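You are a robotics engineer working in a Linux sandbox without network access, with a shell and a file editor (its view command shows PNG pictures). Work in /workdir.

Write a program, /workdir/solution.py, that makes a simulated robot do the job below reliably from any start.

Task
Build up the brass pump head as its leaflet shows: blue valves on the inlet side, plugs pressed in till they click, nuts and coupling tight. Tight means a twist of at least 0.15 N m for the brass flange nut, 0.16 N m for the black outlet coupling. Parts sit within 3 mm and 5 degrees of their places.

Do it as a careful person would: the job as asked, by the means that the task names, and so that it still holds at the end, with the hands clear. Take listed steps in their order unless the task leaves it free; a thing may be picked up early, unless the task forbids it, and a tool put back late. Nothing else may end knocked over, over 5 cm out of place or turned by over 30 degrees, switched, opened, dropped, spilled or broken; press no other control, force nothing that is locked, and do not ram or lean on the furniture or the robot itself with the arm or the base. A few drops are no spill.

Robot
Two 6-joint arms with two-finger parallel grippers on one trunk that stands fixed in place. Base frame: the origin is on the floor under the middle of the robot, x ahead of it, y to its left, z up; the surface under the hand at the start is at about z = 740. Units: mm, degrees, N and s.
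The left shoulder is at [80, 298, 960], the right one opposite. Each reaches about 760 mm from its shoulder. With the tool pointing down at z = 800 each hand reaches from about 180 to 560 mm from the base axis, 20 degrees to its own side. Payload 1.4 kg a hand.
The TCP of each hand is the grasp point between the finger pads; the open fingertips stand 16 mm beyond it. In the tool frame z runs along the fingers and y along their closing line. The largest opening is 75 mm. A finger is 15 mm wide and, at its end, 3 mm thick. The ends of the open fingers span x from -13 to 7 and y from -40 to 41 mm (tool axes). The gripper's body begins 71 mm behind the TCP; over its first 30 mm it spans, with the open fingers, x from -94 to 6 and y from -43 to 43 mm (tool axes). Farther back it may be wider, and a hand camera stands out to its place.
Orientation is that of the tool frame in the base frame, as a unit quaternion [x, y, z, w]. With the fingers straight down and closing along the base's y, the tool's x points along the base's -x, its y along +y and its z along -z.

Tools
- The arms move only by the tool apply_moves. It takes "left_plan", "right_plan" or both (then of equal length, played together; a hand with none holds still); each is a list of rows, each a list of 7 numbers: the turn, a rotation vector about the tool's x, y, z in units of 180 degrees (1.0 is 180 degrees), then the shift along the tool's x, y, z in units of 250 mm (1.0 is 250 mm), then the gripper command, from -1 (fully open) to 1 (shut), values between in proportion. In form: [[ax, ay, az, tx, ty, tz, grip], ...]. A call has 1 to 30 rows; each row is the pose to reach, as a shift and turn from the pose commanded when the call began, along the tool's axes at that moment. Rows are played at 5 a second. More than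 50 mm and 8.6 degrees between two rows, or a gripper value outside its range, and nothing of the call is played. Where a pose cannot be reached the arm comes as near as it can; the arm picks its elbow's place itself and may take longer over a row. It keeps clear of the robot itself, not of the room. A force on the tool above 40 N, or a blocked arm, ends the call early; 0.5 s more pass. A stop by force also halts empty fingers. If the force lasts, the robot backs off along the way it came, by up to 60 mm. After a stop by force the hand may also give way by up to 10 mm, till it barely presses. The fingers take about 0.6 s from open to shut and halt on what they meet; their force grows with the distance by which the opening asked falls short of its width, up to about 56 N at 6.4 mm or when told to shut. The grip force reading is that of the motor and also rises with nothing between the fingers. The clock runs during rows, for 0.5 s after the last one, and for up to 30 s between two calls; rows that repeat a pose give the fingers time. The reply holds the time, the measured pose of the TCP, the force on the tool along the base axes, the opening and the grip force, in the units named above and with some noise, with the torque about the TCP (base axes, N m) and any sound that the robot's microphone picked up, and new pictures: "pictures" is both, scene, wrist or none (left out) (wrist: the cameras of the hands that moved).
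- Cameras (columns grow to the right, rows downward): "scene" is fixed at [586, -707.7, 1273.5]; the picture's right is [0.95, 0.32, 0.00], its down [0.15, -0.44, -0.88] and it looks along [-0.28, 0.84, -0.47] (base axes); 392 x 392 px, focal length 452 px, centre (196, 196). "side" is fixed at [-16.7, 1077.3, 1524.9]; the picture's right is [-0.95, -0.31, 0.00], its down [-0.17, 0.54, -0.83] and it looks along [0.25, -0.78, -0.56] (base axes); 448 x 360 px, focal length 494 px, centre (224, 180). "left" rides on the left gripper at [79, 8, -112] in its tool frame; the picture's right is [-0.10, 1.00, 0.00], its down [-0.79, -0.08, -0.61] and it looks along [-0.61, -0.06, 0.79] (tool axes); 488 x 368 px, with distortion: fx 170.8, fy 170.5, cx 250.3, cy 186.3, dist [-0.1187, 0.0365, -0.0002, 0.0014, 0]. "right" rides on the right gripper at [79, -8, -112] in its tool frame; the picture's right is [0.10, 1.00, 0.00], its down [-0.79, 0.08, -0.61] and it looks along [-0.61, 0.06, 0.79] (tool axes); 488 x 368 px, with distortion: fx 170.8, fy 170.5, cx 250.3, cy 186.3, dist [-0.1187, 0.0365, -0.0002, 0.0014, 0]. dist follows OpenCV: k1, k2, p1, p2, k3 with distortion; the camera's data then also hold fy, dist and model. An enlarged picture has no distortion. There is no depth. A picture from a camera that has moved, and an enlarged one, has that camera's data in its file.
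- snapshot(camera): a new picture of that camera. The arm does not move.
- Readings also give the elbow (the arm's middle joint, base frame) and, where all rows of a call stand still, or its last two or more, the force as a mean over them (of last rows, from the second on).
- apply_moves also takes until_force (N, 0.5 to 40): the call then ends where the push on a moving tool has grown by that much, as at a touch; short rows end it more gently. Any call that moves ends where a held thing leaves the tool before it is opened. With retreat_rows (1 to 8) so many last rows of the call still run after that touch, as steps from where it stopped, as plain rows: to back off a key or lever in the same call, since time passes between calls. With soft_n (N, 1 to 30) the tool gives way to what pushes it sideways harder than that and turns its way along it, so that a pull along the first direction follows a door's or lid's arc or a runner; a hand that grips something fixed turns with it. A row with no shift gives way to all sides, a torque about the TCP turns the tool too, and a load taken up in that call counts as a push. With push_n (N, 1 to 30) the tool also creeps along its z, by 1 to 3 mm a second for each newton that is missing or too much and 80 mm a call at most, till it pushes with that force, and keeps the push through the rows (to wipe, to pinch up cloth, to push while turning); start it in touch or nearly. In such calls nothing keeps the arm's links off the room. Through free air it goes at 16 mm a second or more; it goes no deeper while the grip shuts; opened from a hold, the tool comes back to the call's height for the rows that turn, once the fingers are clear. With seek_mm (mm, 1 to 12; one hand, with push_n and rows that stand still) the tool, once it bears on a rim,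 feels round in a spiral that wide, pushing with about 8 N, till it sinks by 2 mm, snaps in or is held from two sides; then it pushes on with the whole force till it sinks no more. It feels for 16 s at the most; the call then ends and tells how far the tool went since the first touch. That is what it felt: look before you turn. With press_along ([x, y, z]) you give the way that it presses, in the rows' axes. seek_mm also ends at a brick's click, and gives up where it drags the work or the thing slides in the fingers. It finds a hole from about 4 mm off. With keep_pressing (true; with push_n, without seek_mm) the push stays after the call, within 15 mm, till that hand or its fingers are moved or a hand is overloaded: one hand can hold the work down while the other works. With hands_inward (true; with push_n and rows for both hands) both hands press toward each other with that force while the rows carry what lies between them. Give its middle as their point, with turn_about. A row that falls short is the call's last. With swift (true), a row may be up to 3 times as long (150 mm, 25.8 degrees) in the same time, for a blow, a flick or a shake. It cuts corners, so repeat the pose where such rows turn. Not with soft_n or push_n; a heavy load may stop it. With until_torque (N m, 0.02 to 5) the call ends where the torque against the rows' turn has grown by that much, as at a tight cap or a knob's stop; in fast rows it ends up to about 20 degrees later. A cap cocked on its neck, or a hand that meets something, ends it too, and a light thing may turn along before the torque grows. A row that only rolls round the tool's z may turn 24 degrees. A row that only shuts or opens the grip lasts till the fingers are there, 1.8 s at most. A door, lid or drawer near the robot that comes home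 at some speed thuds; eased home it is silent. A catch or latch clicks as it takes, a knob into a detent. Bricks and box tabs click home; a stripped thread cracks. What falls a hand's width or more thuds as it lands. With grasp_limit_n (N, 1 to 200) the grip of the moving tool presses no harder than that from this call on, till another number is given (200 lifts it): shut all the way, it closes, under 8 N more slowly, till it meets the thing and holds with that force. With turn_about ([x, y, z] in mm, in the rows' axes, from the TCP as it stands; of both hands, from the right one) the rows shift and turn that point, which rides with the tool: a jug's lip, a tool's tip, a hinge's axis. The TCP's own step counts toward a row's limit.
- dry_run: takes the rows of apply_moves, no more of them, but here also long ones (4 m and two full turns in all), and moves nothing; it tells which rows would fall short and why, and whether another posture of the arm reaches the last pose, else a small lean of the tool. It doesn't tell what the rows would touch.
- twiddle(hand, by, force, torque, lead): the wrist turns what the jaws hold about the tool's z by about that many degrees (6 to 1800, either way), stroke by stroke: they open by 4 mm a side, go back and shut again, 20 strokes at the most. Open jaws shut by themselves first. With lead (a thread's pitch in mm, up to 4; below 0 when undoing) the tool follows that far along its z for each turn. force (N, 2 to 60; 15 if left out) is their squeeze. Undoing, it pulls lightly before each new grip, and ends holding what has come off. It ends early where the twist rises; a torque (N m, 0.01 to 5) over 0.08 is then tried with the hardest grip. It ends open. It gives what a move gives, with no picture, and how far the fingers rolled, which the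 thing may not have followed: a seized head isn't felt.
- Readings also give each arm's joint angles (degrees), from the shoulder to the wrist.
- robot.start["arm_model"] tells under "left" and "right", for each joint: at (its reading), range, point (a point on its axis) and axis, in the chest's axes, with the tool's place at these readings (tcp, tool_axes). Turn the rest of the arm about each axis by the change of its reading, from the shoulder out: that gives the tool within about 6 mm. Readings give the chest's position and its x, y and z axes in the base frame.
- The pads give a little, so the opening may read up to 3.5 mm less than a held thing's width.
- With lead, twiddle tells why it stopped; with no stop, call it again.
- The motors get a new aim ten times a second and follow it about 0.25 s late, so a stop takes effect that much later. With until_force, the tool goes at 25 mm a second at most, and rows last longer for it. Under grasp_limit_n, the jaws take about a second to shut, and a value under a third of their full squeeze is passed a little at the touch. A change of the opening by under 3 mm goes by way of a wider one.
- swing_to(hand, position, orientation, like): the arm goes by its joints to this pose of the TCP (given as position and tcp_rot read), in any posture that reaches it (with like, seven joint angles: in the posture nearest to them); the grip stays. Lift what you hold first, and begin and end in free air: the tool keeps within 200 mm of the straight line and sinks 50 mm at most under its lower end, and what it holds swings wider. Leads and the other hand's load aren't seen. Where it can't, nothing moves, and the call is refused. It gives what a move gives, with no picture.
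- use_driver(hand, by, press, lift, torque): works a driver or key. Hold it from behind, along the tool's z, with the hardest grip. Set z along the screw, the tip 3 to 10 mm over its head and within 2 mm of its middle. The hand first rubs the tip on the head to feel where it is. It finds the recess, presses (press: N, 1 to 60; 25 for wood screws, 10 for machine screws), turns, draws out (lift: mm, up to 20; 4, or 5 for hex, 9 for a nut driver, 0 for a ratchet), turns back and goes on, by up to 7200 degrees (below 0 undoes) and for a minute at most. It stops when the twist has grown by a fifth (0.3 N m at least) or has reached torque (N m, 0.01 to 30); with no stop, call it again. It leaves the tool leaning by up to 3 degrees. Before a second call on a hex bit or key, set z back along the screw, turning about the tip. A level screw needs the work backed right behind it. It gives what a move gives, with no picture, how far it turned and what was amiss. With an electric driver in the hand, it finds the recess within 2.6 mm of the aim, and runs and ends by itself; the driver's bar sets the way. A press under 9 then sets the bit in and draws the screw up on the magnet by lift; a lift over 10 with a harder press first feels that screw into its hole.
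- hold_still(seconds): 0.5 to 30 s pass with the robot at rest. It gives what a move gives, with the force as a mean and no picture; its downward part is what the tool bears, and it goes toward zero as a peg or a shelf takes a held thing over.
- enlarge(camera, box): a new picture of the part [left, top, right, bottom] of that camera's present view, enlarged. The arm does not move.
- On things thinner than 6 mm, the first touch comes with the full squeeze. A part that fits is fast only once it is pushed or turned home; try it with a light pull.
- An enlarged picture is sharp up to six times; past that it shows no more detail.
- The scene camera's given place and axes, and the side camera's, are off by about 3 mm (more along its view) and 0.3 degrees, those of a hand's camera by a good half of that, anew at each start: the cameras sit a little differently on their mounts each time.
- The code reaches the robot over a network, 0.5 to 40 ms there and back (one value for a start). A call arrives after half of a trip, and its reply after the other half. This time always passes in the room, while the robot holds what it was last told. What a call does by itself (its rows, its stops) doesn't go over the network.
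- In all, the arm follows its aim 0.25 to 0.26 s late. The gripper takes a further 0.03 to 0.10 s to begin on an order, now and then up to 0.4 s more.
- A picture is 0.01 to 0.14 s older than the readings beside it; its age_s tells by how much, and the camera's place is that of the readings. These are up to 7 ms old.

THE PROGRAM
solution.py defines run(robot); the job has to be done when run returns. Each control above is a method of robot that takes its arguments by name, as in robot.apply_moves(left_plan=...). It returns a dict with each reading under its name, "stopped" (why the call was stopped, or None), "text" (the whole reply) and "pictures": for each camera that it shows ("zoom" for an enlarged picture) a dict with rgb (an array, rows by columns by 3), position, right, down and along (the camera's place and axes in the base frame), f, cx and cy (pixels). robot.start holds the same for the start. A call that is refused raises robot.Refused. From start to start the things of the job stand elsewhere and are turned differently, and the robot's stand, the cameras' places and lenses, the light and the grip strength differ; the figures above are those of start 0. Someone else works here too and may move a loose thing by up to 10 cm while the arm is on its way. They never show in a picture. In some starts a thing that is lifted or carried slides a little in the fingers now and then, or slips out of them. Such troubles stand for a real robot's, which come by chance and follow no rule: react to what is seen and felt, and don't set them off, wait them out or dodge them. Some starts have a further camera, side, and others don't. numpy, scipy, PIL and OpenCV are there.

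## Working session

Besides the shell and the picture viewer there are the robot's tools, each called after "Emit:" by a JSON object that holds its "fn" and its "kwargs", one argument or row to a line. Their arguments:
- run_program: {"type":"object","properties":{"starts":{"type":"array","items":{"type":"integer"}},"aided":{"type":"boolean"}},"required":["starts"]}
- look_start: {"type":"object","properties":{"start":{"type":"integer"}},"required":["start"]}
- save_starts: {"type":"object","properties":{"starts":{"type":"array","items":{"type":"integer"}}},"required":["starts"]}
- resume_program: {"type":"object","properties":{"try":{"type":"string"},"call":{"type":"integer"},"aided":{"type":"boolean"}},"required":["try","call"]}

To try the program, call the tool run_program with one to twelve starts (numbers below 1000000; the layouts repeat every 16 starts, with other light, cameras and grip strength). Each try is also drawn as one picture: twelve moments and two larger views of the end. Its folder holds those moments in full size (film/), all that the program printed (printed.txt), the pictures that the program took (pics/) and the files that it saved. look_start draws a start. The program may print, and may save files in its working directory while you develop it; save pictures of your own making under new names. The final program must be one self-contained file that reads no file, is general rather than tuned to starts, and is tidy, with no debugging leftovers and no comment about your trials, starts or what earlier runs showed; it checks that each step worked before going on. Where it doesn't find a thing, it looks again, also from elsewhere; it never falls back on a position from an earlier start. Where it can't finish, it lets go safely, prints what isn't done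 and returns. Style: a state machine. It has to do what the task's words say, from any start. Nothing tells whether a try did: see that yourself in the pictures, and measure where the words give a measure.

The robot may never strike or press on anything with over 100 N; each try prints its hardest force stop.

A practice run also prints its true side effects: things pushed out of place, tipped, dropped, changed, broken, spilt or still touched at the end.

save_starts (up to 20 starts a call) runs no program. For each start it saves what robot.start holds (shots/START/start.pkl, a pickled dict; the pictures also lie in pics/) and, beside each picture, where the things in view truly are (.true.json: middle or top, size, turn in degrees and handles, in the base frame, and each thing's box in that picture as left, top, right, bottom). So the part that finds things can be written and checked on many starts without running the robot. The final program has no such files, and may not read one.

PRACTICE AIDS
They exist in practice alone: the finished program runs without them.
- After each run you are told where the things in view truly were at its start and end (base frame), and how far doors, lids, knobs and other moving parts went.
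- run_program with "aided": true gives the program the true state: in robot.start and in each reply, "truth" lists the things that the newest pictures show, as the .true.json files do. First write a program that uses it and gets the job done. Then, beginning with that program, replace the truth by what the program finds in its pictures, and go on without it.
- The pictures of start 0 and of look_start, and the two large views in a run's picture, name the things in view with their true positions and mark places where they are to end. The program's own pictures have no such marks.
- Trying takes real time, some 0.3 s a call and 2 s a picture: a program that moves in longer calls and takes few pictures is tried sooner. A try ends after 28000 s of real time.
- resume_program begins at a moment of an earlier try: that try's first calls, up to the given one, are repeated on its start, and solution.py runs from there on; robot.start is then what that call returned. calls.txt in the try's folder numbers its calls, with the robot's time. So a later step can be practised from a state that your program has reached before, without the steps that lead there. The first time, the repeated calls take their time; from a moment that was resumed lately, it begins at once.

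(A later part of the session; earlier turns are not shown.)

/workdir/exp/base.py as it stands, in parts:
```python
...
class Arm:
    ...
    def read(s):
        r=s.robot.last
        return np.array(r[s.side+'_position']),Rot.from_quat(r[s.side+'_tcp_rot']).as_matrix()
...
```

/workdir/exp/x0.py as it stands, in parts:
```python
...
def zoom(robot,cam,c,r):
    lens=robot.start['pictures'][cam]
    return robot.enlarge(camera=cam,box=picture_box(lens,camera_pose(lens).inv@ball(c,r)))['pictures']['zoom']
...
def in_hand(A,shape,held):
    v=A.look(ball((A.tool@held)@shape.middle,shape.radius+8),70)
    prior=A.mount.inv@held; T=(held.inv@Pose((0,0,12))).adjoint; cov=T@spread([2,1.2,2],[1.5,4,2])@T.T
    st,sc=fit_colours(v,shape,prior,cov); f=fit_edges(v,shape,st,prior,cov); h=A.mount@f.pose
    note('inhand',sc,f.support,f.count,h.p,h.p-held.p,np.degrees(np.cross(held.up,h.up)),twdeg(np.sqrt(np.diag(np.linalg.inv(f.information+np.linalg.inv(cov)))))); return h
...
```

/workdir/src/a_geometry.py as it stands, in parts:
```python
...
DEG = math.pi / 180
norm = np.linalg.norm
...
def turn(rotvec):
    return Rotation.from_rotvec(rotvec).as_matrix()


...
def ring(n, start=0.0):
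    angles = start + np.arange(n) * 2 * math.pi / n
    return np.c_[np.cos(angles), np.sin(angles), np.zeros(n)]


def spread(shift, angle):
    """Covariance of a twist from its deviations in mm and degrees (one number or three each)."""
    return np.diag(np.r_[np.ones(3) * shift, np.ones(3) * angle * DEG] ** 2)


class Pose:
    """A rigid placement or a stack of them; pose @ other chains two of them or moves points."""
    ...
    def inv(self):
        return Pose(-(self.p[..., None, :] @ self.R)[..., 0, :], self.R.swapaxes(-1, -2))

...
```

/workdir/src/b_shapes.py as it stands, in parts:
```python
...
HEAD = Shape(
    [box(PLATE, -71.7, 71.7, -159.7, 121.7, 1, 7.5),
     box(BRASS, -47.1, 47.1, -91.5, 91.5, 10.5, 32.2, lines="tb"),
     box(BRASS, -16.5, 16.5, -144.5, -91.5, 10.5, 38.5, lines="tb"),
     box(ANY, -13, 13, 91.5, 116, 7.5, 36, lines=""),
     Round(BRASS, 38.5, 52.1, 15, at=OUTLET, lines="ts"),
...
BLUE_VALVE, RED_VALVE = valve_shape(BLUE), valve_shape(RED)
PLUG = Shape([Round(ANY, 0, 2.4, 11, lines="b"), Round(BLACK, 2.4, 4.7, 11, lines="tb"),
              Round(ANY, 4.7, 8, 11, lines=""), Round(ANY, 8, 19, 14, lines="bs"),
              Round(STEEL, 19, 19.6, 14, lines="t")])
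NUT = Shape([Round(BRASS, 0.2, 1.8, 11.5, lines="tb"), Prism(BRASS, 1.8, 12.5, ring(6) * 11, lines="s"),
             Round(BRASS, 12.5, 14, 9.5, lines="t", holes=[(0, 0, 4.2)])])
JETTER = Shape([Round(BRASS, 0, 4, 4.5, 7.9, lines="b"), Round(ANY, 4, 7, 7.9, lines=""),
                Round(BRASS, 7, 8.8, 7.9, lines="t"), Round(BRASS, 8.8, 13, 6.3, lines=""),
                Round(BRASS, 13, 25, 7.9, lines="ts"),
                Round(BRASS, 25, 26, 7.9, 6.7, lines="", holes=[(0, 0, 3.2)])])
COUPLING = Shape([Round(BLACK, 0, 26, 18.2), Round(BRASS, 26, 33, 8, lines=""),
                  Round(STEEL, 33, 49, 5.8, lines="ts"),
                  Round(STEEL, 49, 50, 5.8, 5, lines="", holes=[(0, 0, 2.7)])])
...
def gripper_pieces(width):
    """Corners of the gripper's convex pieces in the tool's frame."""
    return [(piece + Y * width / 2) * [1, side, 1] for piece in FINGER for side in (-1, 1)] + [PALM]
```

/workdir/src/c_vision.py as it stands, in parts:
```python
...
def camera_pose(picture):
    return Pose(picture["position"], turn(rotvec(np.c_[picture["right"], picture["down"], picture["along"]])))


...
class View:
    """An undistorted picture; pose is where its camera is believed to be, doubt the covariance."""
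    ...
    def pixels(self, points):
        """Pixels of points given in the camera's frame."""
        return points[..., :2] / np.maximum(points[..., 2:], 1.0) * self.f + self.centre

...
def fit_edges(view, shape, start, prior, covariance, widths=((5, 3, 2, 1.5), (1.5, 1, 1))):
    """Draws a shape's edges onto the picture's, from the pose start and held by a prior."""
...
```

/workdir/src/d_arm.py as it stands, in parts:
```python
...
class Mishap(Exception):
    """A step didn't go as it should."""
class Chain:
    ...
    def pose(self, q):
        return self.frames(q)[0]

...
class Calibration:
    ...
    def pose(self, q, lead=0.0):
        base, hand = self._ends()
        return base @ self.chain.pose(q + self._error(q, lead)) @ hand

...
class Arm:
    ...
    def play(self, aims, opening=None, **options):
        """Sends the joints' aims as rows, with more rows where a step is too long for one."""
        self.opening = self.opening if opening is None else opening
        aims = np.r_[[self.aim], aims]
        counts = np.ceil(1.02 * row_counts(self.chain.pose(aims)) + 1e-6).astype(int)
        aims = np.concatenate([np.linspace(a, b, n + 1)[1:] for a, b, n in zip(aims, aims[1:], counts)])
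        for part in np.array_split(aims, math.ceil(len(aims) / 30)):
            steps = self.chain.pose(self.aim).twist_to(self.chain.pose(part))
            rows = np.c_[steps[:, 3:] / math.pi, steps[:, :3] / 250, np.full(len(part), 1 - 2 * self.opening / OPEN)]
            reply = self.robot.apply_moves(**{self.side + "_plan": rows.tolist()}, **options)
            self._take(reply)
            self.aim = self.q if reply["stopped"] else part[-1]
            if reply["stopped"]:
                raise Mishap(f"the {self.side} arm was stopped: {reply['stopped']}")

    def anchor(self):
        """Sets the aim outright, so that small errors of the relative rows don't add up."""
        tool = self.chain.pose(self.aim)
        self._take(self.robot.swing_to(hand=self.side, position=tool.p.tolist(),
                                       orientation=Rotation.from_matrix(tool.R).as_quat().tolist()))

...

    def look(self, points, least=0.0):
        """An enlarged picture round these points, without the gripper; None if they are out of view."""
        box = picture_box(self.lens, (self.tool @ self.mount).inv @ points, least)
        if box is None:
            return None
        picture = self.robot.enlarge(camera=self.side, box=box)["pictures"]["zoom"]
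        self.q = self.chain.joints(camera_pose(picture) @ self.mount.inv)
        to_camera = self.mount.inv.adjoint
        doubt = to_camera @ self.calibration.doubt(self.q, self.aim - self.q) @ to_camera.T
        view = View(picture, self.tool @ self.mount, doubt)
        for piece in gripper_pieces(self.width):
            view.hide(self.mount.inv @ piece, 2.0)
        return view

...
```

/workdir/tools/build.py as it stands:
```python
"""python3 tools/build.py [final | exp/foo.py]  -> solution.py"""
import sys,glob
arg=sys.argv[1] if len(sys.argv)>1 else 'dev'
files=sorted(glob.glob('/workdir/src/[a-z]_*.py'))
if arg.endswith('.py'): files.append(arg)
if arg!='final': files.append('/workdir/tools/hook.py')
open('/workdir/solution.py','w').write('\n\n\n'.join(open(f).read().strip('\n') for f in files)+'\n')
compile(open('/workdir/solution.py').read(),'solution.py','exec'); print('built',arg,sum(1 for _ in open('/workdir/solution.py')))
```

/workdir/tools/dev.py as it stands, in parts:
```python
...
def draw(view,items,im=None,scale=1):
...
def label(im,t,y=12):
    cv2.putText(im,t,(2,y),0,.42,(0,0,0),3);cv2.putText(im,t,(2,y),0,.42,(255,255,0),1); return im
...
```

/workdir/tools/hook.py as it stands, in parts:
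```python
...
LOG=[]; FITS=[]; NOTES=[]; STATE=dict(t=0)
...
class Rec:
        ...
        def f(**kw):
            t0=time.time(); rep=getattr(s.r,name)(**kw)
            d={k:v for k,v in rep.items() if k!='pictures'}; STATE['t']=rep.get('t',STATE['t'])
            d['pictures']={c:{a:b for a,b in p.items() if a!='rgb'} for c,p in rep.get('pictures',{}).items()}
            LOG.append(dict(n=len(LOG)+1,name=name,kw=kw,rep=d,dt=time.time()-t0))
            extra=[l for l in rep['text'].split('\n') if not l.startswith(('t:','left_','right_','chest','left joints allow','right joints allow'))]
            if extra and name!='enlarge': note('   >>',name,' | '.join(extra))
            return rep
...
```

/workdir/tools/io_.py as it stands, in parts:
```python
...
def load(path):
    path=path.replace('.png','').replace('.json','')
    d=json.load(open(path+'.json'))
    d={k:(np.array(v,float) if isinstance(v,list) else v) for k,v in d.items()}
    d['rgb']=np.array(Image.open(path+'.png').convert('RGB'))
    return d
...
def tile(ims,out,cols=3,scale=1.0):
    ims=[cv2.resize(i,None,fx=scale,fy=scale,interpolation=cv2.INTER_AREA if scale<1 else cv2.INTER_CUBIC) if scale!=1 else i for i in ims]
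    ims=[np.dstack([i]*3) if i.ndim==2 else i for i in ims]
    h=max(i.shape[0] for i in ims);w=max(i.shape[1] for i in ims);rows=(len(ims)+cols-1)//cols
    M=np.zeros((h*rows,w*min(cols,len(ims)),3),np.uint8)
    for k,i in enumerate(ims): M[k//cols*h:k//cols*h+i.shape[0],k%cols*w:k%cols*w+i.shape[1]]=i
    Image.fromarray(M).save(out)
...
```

```bash
cd /workdir && cat runs/010_start2/notes.txt | grep -v "sight\|over p" | cut -c1-330; ./py tools/show.py 010 10 192 8 220 scene,NUT,JETTER,COUPLING
```

```text
[1 0s] head 0.77 [405.38 -15.74 740.  ]
[12 20s] look 0.86 0.77 152 [ 373.24 -219.87  739.96] 0.16
[13 22s] down p [ 374.55 -220.12  772.28] ('err', array([ 1.31, -0.25,  0.32])) lead [ 0.02  1.17  0.52 -0.48 -0.76  0.47] F [ 1.1 -0.2  2. ] T [-0.11  0.02  0.06] w 40.90
[14 23s] shut p [ 374.29 -220.45  771.29]  lead [ 0.04  1.03  0.48 -0.39 -0.77  0.47] F [-2.2 -2.3  4.3] T [-0.06 -0.05  0.04] w 14.10
[16 25s] inhand 0.38 0.48 95 [-1.71 -0.22 32.03] [-3.15 -0.22 -0.28] [ -1.08 -16.94   0.02] [0.12 0.12 0.69 0.32 0.24 2.  ]
[18 28s]    >> apply_moves right hand out of reach, approached as far as the arm can: row 4 (row 4: joint 4 at its end (1 is at the shoulder); short by 13.0 mm and 3.0 degrees)
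[21 31s]   trim [  4.06 -21.69] 5.87
[22 32s]   trim [ 11.8  -17.05] -4.53
[23 33s]   trim [  4.46 -17.01] -10.46
[25 34s]   trim [  9.93 -14.63] -19.89
[26 36s]   trim [  7.69 -15.06] -23.60
[27 37s]   trim [  8.36 -15.36] -26.30
[29 39s] drop p [ 410.85 -196.86  822.74]  lead [ 3.47  0.81 -4.01  5.41  1.12  1.58] F [ 6.   0.3 -2.3] T [-0.13  0.08 -0.06] w 13.90
[29 39s] [  9.2  -34.55 -19.12]
[31 52s] in p [ 417.67 -159.46  834.14]  lead [  3.02   8.18 -12.18  10.1    0.69   1.64] F [-10.1  -3.7   0.2] T [ 0.12 -0.02  0.08] w 13.90
[31 52s] [  7.72 -17.65 -13.57]
[33 54s] Traceback (most recent call last):
  File "solution.py", line 896, in run
    try: _run(robot)
         ~~~~^^^^^^^
  File "solution.py", line 851, in run
    A.grip(28); A.glide(T.shifted(30*Z),.3); A.look(ball(target,35)); zoom(robot,'scene',target,45); A.glide(T.shifted(90*Z),.6)
                ~~~~~~~^^^^^^^^^^^^^^^^^^^^
  File "solution.py", line 682, in glide
    raise Mishap(f"the {self.side} arm can't reach there")
<run_path>.Mishap: the right arm can't reach there
```

View /workdir/view/a.png

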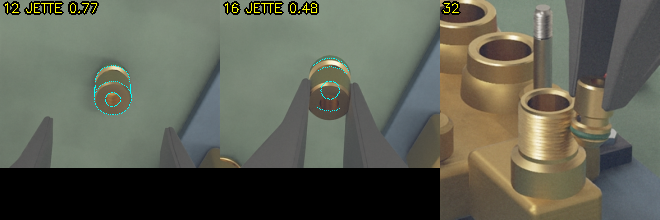

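```bash
cd /workdir && python3 - <<'E'
s=open('src/d_arm.py').read()
s=s.replace('''    def look(self, points, least=0.0):''','''    def look(self, points, least=0.0):''').replace("for piece in gripper_pieces(self.width):","for piece in gripper_pieces(self.width + (7 if self.opening < self.width - 3 else 0)):")
s=s.replace('''                raise Mishap(f"the {self.side} arm was stopped: {reply['stopped']}")
''','''                raise Mishap(f"the {self.side} arm was stopped: {reply['stopped']}")
            if "out of reach" in reply["text"]:
                self.anchor()
''')
open('src/d_arm.py','w').write(s)
for f in('exp/x0.py','exp/x2.py'):
    s=open(f).read()
    s=s.replace("f=fit_edges(v,shape,st,prior,cov); h=A.mount@f.pose","f=max([fit_edges(v,shape,x,prior,cov) for x in(st,prior)],key=lambda f:f.support); h=A.mount@f.pose")
    open(f,'w').write(s)
E
python3 tools/build.py exp/x2.py
```

```text
built exp/x2.py 903
```

Emit:
{"fn": "run_program", "kwargs": {
  "starts": [2]
}}

```text
start 2: the program ran to its end; ended at 332 s after 119 calls; force stops 0; side effects: none; picture: runs/011_start2/film.png
truly, at the start (base frame, mm): blue check valve middle [466.0, 219.0, 755.0], turned 26.0 degrees; blue check valve middle [235.0, 285.0, 755.0], turned 135.0 degrees; blue check valve middle [378.0, 236.0, 755.0], turned -166.0 degrees; black valve cover middle [220.0, -32.0, 756.0], turned -90.0 degrees; red check valve middle [544.0, 24.0, 755.0], turned 118.0 degrees; red check valve middle [211.0, 171.0, 755.0], turned -149.0 degrees; red check valve middle [514.0, -23.0, 755.0], turned 34.0 degrees; black valve cover middle [280.0, -32.0, 756.0], turned -90.0 degrees; large jetter middle [373.0, -221.0, 753.0], turned -180.0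 degrees; valve plug middle [447.0, 271.0, 750.0], turned -100.0 degrees; valve plug middle [519.0, -92.0, 750.0], turned -154.0 degrees; valve plug middle [177.0, 37.0, 750.0], turned 2.0 degrees; brass flange nut middle [314.0, -221.0, 747.0], turned -67.0 degrees; brass flange nut middle [259.0, -162.0, 747.0], turned 101.0 degrees; valve plug middle [440.0, 140.0, 750.0], turned 112.0 degrees; valve plug middle [219.0, 101.0, 750.0], turned -44.0 degrees
truly, at the end (base frame, mm): blue check valve middle [466.0, 219.0, 755.0], turned 26.0 degrees; blue check valve middle [235.0, 285.0, 755.0], turned 135.0 degrees; blue check valve middle [378.0, 236.0, 755.0], turned -166.0 degrees; black valve cover middle [220.0, -32.0, 756.0], turned -90.0 degrees; red check valve middle [544.0, 24.0, 755.0], turned 118.0 degrees; red check valve middle [211.0, 171.0, 755.0], turned -149.0 degrees; red check valve middle [514.0, -23.0, 755.0], turned 34.0 degrees; black valve cover middle [280.0, -32.0, 756.0], turned -90.0 degrees; large jetter middle [405.0, -146.0, 811.0], turned -170.0 degrees; valve plug middle [447.0, 271.0, 750.0], turned -100.0 degrees; valve plug middle [519.0, -92.0, 750.0], turned -154.0 degrees; valve plug middle [177.0, 37.0, 750.0], turned 2.0 degrees; brass flange nut middle [378.0, -93.0, 830.0], turned -124.0 degrees; brass flange nut middle [259.0, -162.0, 747.0], turned 101.0 degrees; valve plug middle [440.0, 140.0, 750.0], turned 112.0 degrees; valve plug middle [219.0, 101.0, 750.0], turned -44.0 degrees
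calls 119 sim 332 real 431 cpu 5
```

```bash
cd /workdir && cat runs/011_start2/notes.txt | grep -v "sight\|over p" | cut -c1-330; ./py tools/show.py 011 10 192 8 220 scene,NUT,JETTER,COUPLING
```

```text
[1 0s] head 0.77 [405.38 -15.74 740.  ]
[12 20s] look 0.86 0.77 153 [ 373.23 -220.13  740.22] 0.15
[13 22s] down p [ 374.78 -220.08  772.64] ('err', array([1.56, 0.05, 0.42])) lead [-0.03  1.08  0.7  -0.63 -0.83  0.55] F [ 0.5 -0.3  2.7] T [-0.08  0.    0.06] w 40.90
[14 23s] shut p [ 374.58 -220.8   772.  ]  lead [ 0.14  1.06  0.55 -0.46 -0.57  0.56] F [-0.1  0.8  3.2] T [-0.1   0.    0.03] w 14.10
[16 25s] inhand 0.38 0.60 183 [ 2.75 -0.25 30.91] [ 1.05 -0.25 -1.5 ] [-1.09  1.42  0.  ] [0.21 0.11 0.34 0.25 0.29 2.  ]
[21 31s]   trim [-0.64 -1.14] 5.80
[22 32s]   trim [2.52 0.61] 4.99
[23 34s]   trim [0.32 0.74] 5.15
[25 35s]   trim [-1.81 -0.14] 5.55
[26 36s]   trim [ 0.62 -0.55] 5.05
[27 37s]   trim [ 2.05 -0.34] 4.93
[29 40s] drop p [ 404.89 -142.78  843.35]  lead [ 0.11  1.29  0.26  0.36 -0.42 -0.47] F [-1.2  0.2  1.3] T [-0.03  0.03 -0.06] w 14.10
[29 40s] [-2.76 -0.58 -3.57]
[30 41s] in p [ 406.38 -142.67  835.42]  lead [ 0.04 -0.13  0.91 -1.36  0.75  0.65] F [2.6 1.1 2.1] T [0.02 0.07 0.07] w 14.10
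[30 41s] [ -0.77  -0.36 -11.53]
[39 49s] look 0.79 0.69 270 [ 314.28 -220.01  739.77] 0.15
[40 55s] down p [ 313.72 -219.74  758.75] ('err', array([-0.56,  0.27, -1.53])) lead [-0.27  0.86  0.41 -0.4   0.5   0.57] F [0.5 0.2 2.8] T [0.04 0.11 0.07] w 44.10
[41 56s] shut p [ 313.53 -219.84  758.66]  lead [-0.27  0.85  0.39 -0.41  0.5   0.57] F [-0.6  0.3  3. ] T [0.02 0.09 0.05] w 18.10
[43 57s] inhand 0.51 0.64 279 [-0.97 -0.5  20.02] [-0.4  -0.5   1.05] [-0.08  1.39  0.  ] [0.17 0.07 0.28 0.35 0.34 0.42]
[48 66s]   trim [-1.05  0.14] 5.95
[49 67s]   trim [0.88 1.31] 5.67
[50 68s]   trim [-0.56  0.4 ] 5.91
[51 68s]   trim [-0.17 -0.8 ] 5.95
[52 70s]   trim [-0.67  1.81] 5.42
[53 71s]   trim [-1.79 -0.81] 5.67
[56 73s] drop p [379.88 -92.54 847.34]  lead [-0.16  1.59  0.13 -0.24  0.42  0.34] F [-2.7 -1.3  3.2] T [0.05 0.   0.05] w 18.10
[56 73s] [ 1.28  0.59 -1.67]
[58 75s] push 2 p [379.93 -92.75 847.04]  lead [-0.05  1.57  0.2  -0.23 -0.27  0.1 ] F [-4.  -2.5  3.6] T [ 0.06 -0.01  0.  ] w 18.10
[58 75s] [ 1.33  0.36 -1.97] [ 0.27  0.61 57.29]
[59 76s] push 4 p [379.53 -92.   846.87]  lead [-0.1   2.07  0.56 -0.38 -0.69 -0.  ] F [-4.7 -3.2  5.6] T [ 0.02  0.08 -0.03] w 18.10
[59 76s] [ 0.92  1.11 -2.14] [ 0.29  0.63 57.29]
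[60 78s] stroke p [377.39 -92.99 846.7 ]  lead [-0.32  1.96 -0.75 -0.17  0.2   1.09] F [-6.3 -4.   3.2] T [0.03 0.05 0.06] w 18.10
[60 78s] [-0.03 -0.49 -2.31] [ 0.71  0.23 57.29]
[62 81s] stroke p [376.47 -90.58 846.71]  lead [-0.25  1.14  2.02 -2.13  1.17  1.52] F [3.6 2.1 7.9] T [ 0.04 -0.05  0.12] w 18.10
[62 81s] [-1.07  0.64 -2.31] [ 1.2  -0.46 57.28]
[64 84s] stroke p [379.   -91.57 841.14]  lead [ 0.26  0.56  1.7  -0.86  0.76  1.76] F [3.4 0.5 6.2] T [ 0.13 -0.33  0.07] w 18.10
[64 84s] [ 0.23 -1.03 -7.87] [ 1.04 -0.87 57.28]
[69 118s]    >> twiddle fingers rolled: 3.0 | strokes: 3 | stopped: the arm has no room for the strokes
[69 118s] twiddled p [379.27 -97.65 825.83]  lead [0. 0. 0. 0. 0. 0.] F [3.4 1.8 0.3] T [0.02 0.08 0.06] w 21.10
[69 118s] [ -0.14  -7.04 -23.16] [ 26.26  27.08 106.48  47.09  -0.58 117.4 ]
[71 183s]    >> twiddle fingers rolled: 3.0 | strokes: 3
[71 183s] twiddled p [377.96 -98.24 800.02]  lead [0. 0. 0. 0. 0. 0.] F [0.6 1.6 1.6] T [0.   0.01 0.04] w 74.70
[71 183s] [ -1.22  -7.2  -49.  ] [ 25.91  29.11 110.5   39.9   -1.4  117.1 ]
[73 210s]    >> twiddle fingers rolled: 3.0 | strokes: 3 | stopped: the arm has no room for the strokes
[73 210s] twiddled p [379.64 -96.18 798.35]  lead [0. 0. 0. 0. 0. 0.] F [4.  2.2 0.9] T [-0.08 -0.07  0.07] w 19.80
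[73 210s] [  0.35  -5.15 -50.67] [ 26.04  29.99 109.51  40.31  -1.52 117.1 ]
[81 219s] look 0.78 0.65 261 [ 548.95 -312.53  739.18] 0.62
[82 222s] down p [ 549.19 -312.35  768.74] ('err', array([1.39, 0.15, 0.91])) lead [ 0.04  1.72 -0.5   0.31  0.62  0.65] F [-9.9  0.4  1.9] T [ 0.09 -0.04  0.06] w 60.80
[83 223s] shut p [ 546.25 -312.1   762.64]  lead [ 0.01  0.8  -0.11 -0.1   0.53  0.54] F [-13.2   0.2   1.5] T [ 0.07 -0.07  0.08] w 34.40
[85 224s] inhand 0.52 0.60 282 [-0.46 -0.81 24.73] [-4.17 -0.81 -4.59] [ 0.49 -0.04 -0.06] [0.15 0.07 0.18 0.11 0.17 1.99]
[90 233s]   trim [-1.08 -1.44] 5.38
[91 235s]   trim [1.01 0.96] 5.09
[92 236s]   trim [-1.54  0.67] 5.03
[94 237s]   trim [ 0.05 -0.86] 5.13
[95 238s]   trim [0.03 0.54] 4.80
[97 240s] drop p [ 406.35 -147.27  838.86]  lead [ 0.11  1.59  0.2  -0.29 -0.4   0.33] F [-2.1 -0.9  4.6] T [ 0.02  0.06 -0.02] w 34.40
[97 240s] [-0.19 -0.01 -1.61]
[99 241s] push 2 p [ 406.15 -146.95  838.85]  lead [-0.01  1.61  0.21 -0.17 -0.27 -0.01] F [-2.4 -1.   4.6] T [0.07 0.03 0.  ] w 34.40
[99 241s] [-0.38  0.28 -1.63] [ 0.42  0.08 57.29]
[100 242s] push 4 p [ 406.15 -147.13  838.67]  lead [ 0.    2.09  0.53 -0.22 -0.35 -0.02] F [-3.6 -2.   5. ] T [ 0.1  -0.01  0.02] w 34.40
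[100 242s] [-0.39  0.09 -1.81] [ 0.44  0.11 57.29]
[101 245s] stroke p [ 404.44 -144.32  830.3 ]  lead [-0.36  0.94 -0.12  0.77  0.53  1.38] F [-1.6  1.   0.5] T [-0.05  0.2   0.1 ] w 34.40
[101 245s] [  1.52   2.06 -10.16] [-0.05 -0.35 57.29]
[103 247s] stroke p [ 404.44 -143.92  829.67]  lead [-0.07  1.18  1.87 -0.07  1.18  1.69] F [3.1 1.4 7.5] T [ 0.25 -0.27  0.13] w 34.40
[103 247s] [  2.18  -1.1  -10.84] [ 0.4  -0.11 57.29]
[105 250s] stroke p [ 404.47 -143.06  829.35]  lead [0.26 1.27 1.76 0.19 1.61 1.54] F [ 0.2 -0.5  6.1] T [ 0.32 -0.73  0.08] w 34.40
[105 250s] [ -0.56  -2.46 -11.19] [ 0.92 -0.82 57.28]
[110 278s]    >> twiddle fingers rolled: 3.0 | strokes: 3 | stopped: the arm has no room for the strokes
[110 278s] twiddled p [ 405.16 -147.74  818.14]  lead [0. 0. 0. 0. 0. 0.] F [3.9 2.9 0.1] T [-0.1   0.2   0.07] w 34.80
[110 278s] [ -0.41  -6.96 -22.43] [ 20.49  27.1  107.9   44.5    5.9  117.4 ]
[112 304s]    >> twiddle fingers rolled: 3.0 | strokes: 3 | stopped: the arm has no room for the strokes
[112 304s] twiddled p [ 405.09 -148.78  817.81]  lead [0. 0. 0. 0. 0. 0.] F [4.3 2.7 0.8] T [-0.2   0.38  0.07] w 34.50
[112 304s] [ -0.94  -7.93 -22.76] [ 20.11  27.77 106.93  45.73   5.4  117.19]
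[114 328s]    >> twiddle fingers rolled: 3.0 | strokes: 3 | stopped: the arm has no room for the strokes
[114 328s] twiddled p [ 405.08 -148.96  814.67]  lead [0. 0. 0. 0. 0. 0.] F [3.9 2.1 0.8] T [-0.12  0.12  0.06] w 34.40
[114 328s] [ -1.36  -8.18 -25.88] [ 19.99  28.86 106.    46.52   5.2  117.  ]
```

View /workdir/view/a.png

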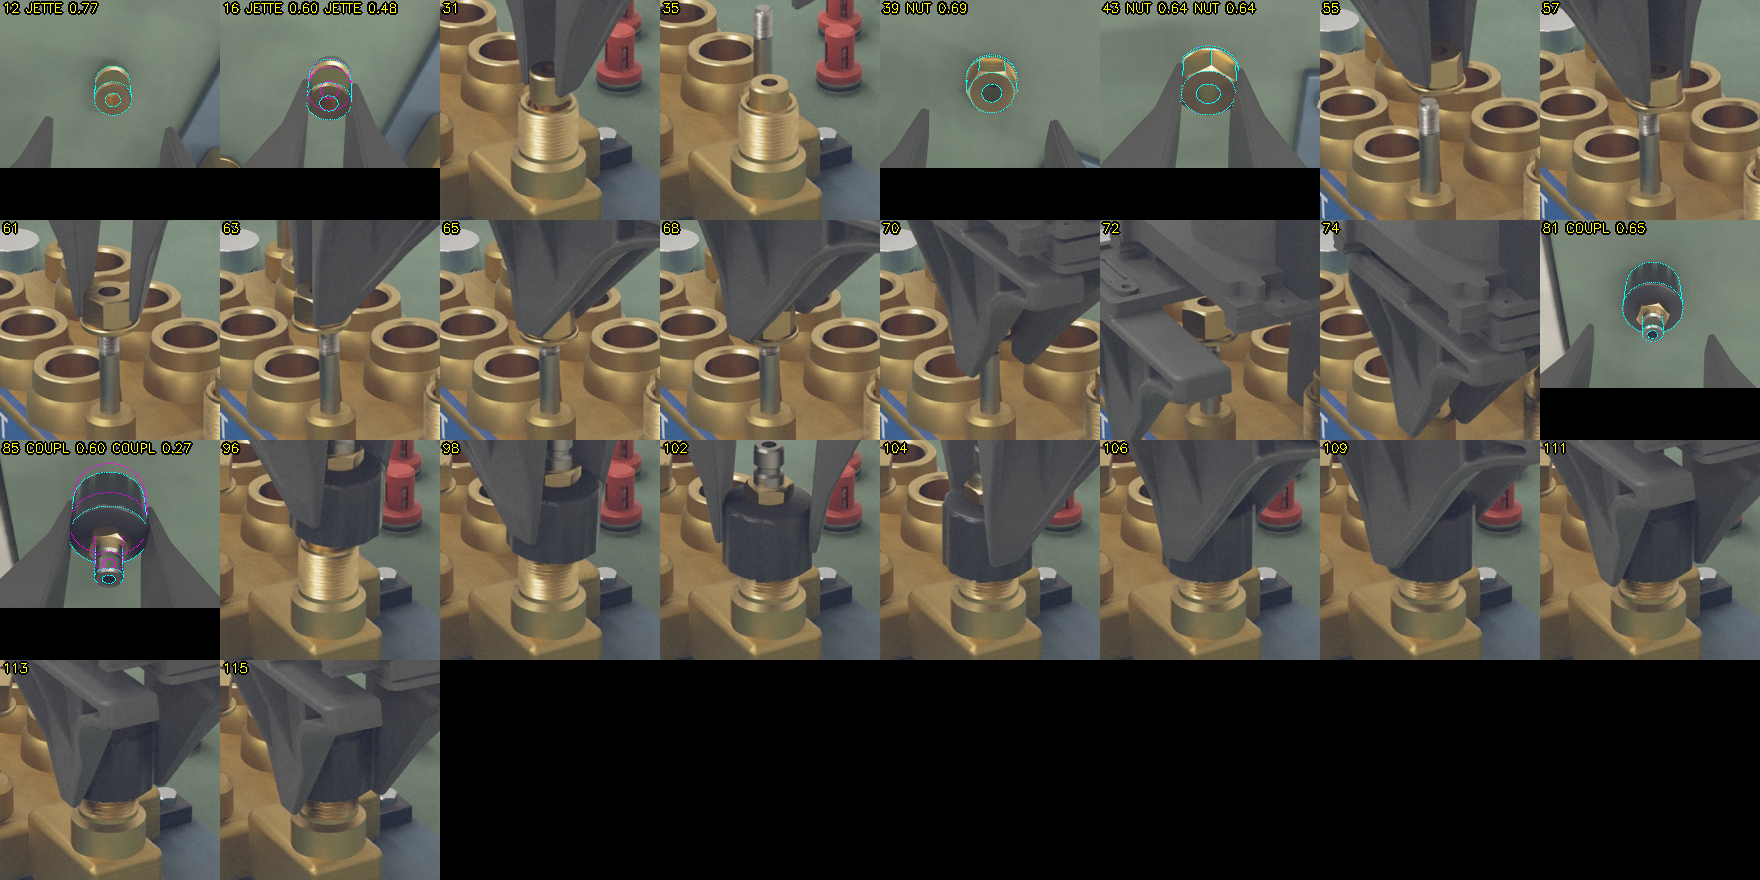

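```bash
cd /workdir
cat > /tmp/t.py <<'E'
from dev import *
d='runs/011_start2'; st,LOG,F=pickle.load(open(d+'/log.pkl','rb')); ims=[]
f0=F[0]; Hc=Pose(*f0['pose'])
for n,shape,c in [(55,NUT,(-27,-76,94)),(57,NUT,(-27,-76,87)),(61,NUT,(-27,-76,87)),(63,NUT,(-27,-76,87)),(65,NUT,(-27,-76,83)),(68,NUT,(-27,-76,83)),(98,COUPLING,(0,-128,74)),(102,COUPLING,(0,-128,66)),(104,COUPLING,(0,-128,66)),(106,COUPLING,(0,-128,65))]:
    v=View(load(f'{d}/pics/{n:03d}_zoom')); h=fit_edges(v,HEAD,Hc,Hc,spread(.3,.02)).pose
    im=((v.rgb/255)**.7*255).astype(np.uint8); k=2; im=cv2.resize(im,None,fx=k,fy=k,interpolation=cv2.INTER_CUBIC)
    P=lambda p:tuple(((v.pixels(h@np.array(p,float))+.5)*k*16).astype(int).tolist())
    r=11.5 if shape is NUT else 18.2
    pts=ring(60)*r+c
    for p in pts: cv2.circle(im,P(p),8,(0,255,255),-1,cv2.LINE_AA,4)
    u=np.array(P(c))//16; ims.append(label(im[u[1]-170:u[1]+170,u[0]-170:u[0]+170].copy(),f'{n} {c[2]}'))
tile(ims,'view/a.png',5)
E
./py /tmp/t.py
```

```text
Traceback (most recent call last):
  File "/tmp/t.py", line 5, in <module>
    v=View(load(f'{d}/pics/{n:03d}_zoom')); h=fit_edges(v,HEAD,Hc,Hc,spread(.3,.02)).pose
           ~~~~^^^^^^^^^^^^^^^^^^^^^^^^^^
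  File "/workdir/tools/io_.py", line 6, in load
    d=json.load(open(path+'.json'))
                ~~~~^^^^^^^^^^^^^^
FileNotFoundError: [Errno 2] No such file or directory: 'runs/011_start2/pics/055_zoom.json'
```

View /workdir/view/a.png

```text
The path /workdir/view/a.png does not exist. Please provide a valid path.
```

```bash
cd /workdir && ls runs/011_start2/pics | grep png | tr '\n' ' ' | cut -c1-500; sed -n 1,8p runs/011_start2/calls.txt | cut -c1-150; cat >> tools/dev.py <<'E'
def getrun(name):
    """log of a run, and a dict: call number -> picture file"""
    d=glob.glob('/workdir/runs/'+name+'*')[0] if not os.path.isdir('/workdir/runs/'+name) else '/workdir/runs/'+name
    st,LOG,FITS=pickle.load(open(d+'/log.pkl','rb')); fs=sorted(glob.glob(d+'/pics/*zoom.png'),key=lambda f:int(os.path.basename(f).split('_')[0]))
    Zs=[l['n'] for l in LOG if l['name']=='enlarge']
    return st,LOG,FITS,dict(zip(Zs,fs[len(fs)-len(Zs):]))
E
sed -i "s|d='runs/011_start2'; st,LOG,F=pickle.load(open(d+'/log.pkl','rb'))|st,LOG,F,PF=getrun('011')|; s|load(f'{d}/pics/{n:03d}_zoom')|load(PF[n])|" /tmp/t.py; ./py /tmp/t.py
```

```text
000_left.png 000_right.png 000_scene.png 000_side.png 001_zoom.png 006_zoom.png 009_zoom.png 011_zoom.png 015_zoom.png 020_zoom.png 024_zoom.png 026_zoom.png 031_zoom.png 038_zoom.png 041_zoom.png 042_zoom.png 047_zoom.png 052_zoom.png 056_zoom.png 058_zoom.png 061_zoom.png 066_zoom.png 068_zoom.png 073_zoom.png 076_zoom.png 078_zoom.png 081_zoom.png 084_zoom.png 087_zoom.png 090_zoom.png 093_zoom.png 097_zoom.png 102_zoom.png 105_zoom.png 107_zoom.png 112_zoom.png 114_zoom.png 116_zoom.png 120_
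1 0.1 s enlarge
2 3.3 s apply_moves
3 6.0 s apply_moves
4 9.3 s apply_moves
5 9.4 s enlarge
6 12.0 s apply_moves
7 12.0 s enlarge
8 15.3 s apply_moves
```

View /workdir/view/a.png

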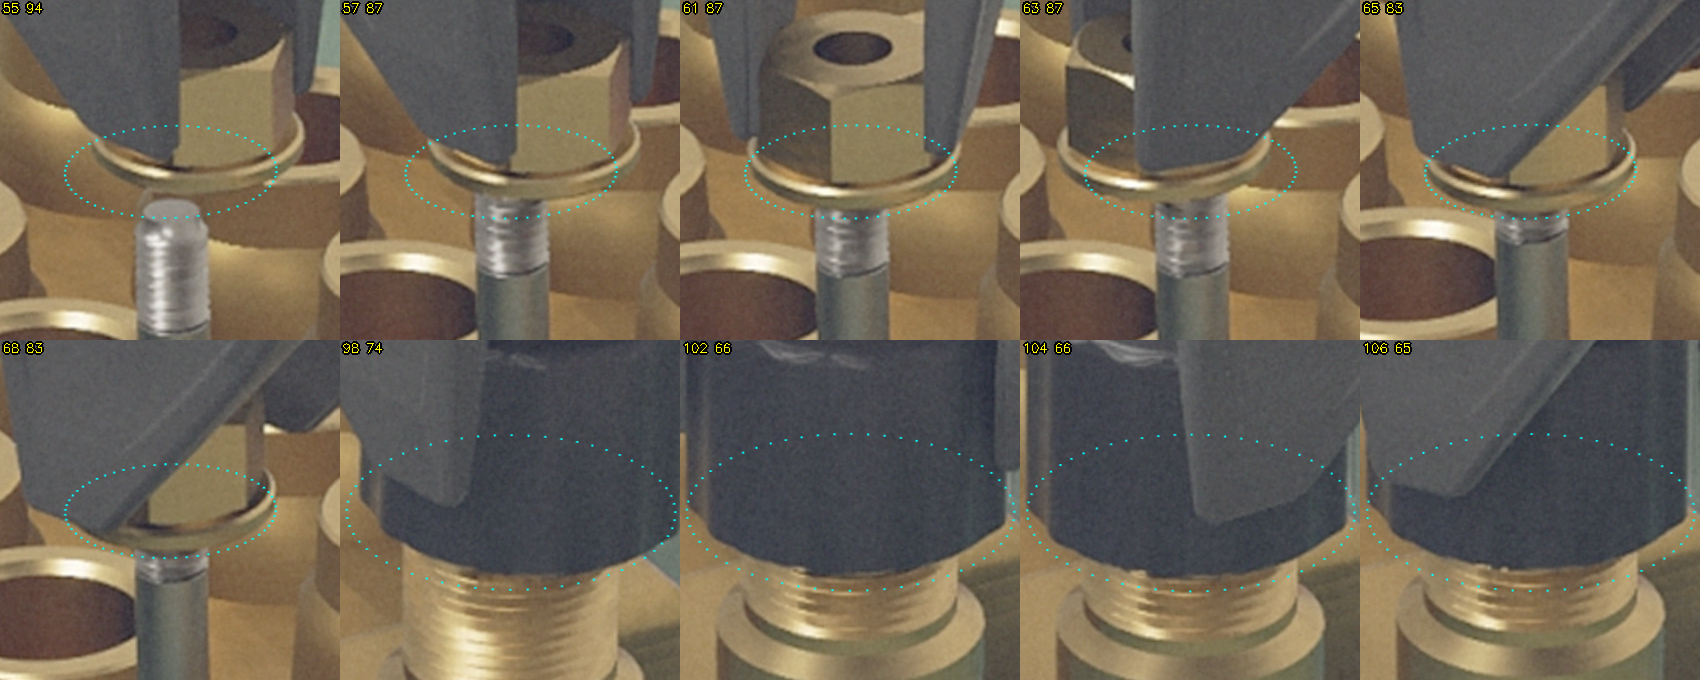

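```bash
cd /workdir && cat > /tmp/t.py <<'E'
from dev import *
ims=[]
for run,items in (('009',[(37,BLUE_VALVE,(-27,43,34)),(80,PLUG,(-27,43,48)),(92,PLUG,(-27,43,48)),(94,PLUG,(-27,43,48)),(113,BLUE_VALVE,(-27,0,34)),(152,PLUG,(-27,0,48))]),('011',[(34,JETTER,(0,-128,58)),(77,NUT,(-27,-76,83)),(89,JETTER,(0,-128,58)),(89,NUT,(-27,-76,83))])):
    st,LOG,F,PF=getrun(run); f0=F[0]; H=Pose(*f0['cam'])@Pose(*f0['pose']); H=Pose([*H.p[:2],740],turn(Z*H.yaw))
    for n,shape,c in items:
        if n not in PF: print('no',n,[k for k in PF if abs(k-n)<4]); continue
        g=[x for x in F if x['name']=='HEAD' and x['n']<=n][-1]; raw0=camera_pose(load(PF[g['n']]))
        v=View(load(PF[n])); pr=v.pose.inv@raw0@Pose(*g['pose']); A=pr.inv.adjoint; cov=A@spread(2,.6)@A.T
        fh=fit_edges(v,HEAD,pr,pr,cov,((8,6,4),(5,3,2),(1.5,1,1))); best=[]
        for yaw in ([0,20,40] if shape is NUT else [0]):
            p=fh.pose@Pose(c,turn(Z*yaw*DEG)); best.append(fit_edges(v,shape,p,p,spread(3,[.3,.3,10]),((4,3,2),(1.5,1,1))))
        fp=max(best,key=lambda f:f.support); top=[0,0,shape.height]
        print(run,n,round(fh.support,2),round(fp.support,2),(fh.pose.inv@fp.pose).p-c,'depth part-head',round(norm(fp.pose@top)-norm(p@top),2),'head vs prior',round(norm(p@top)-norm(pr@Pose(c)@top),2),round(norm(p.p)))
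        ims.append(label(draw(v,[(HEAD,fh.pose,(0,255,255)),(shape,fp.pose,(255,0,255))]),str(n)))
tile(ims[:2]+ims[5:8],'view/a.png',3,1.15)
E
./py /tmp/t.py
```

```text
009 37 0.65 0.35 [-0.35  0.39  1.3 ] depth part-head -1.39 head vs prior -1.27 213
009 80 0.47 0.6 [ 0.02 -0.4  -0.25] depth part-head 0.45 head vs prior -0.6 193
009 92 0.74 0.62 [ 0.9  -0.28 -0.62] depth part-head 1.05 head vs prior -0.08 197
009 94 0.66 0.57 [ 0.84 -0.11 -0.23] depth part-head 0.74 head vs prior -0.13 156
009 113 0.56 0.33 [ 0.64 -0.01 -0.67] depth part-head 0.79 head vs prior -0.06 194
009 152 0.52 0.48 [ 0.26 -0.31 -0.  ] depth part-head 0.28 head vs prior -0.85 182
011 34 0.63 0.69 [-0.3  -0.15  1.07] depth part-head -1.05 head vs prior -1.03 204
011 77 0.5 0.61 [ 0.21 -0.12  0.31] depth part-head -0.19 head vs prior -1.23 161
no 89 [88, 90]
no 89 [88, 90]
```

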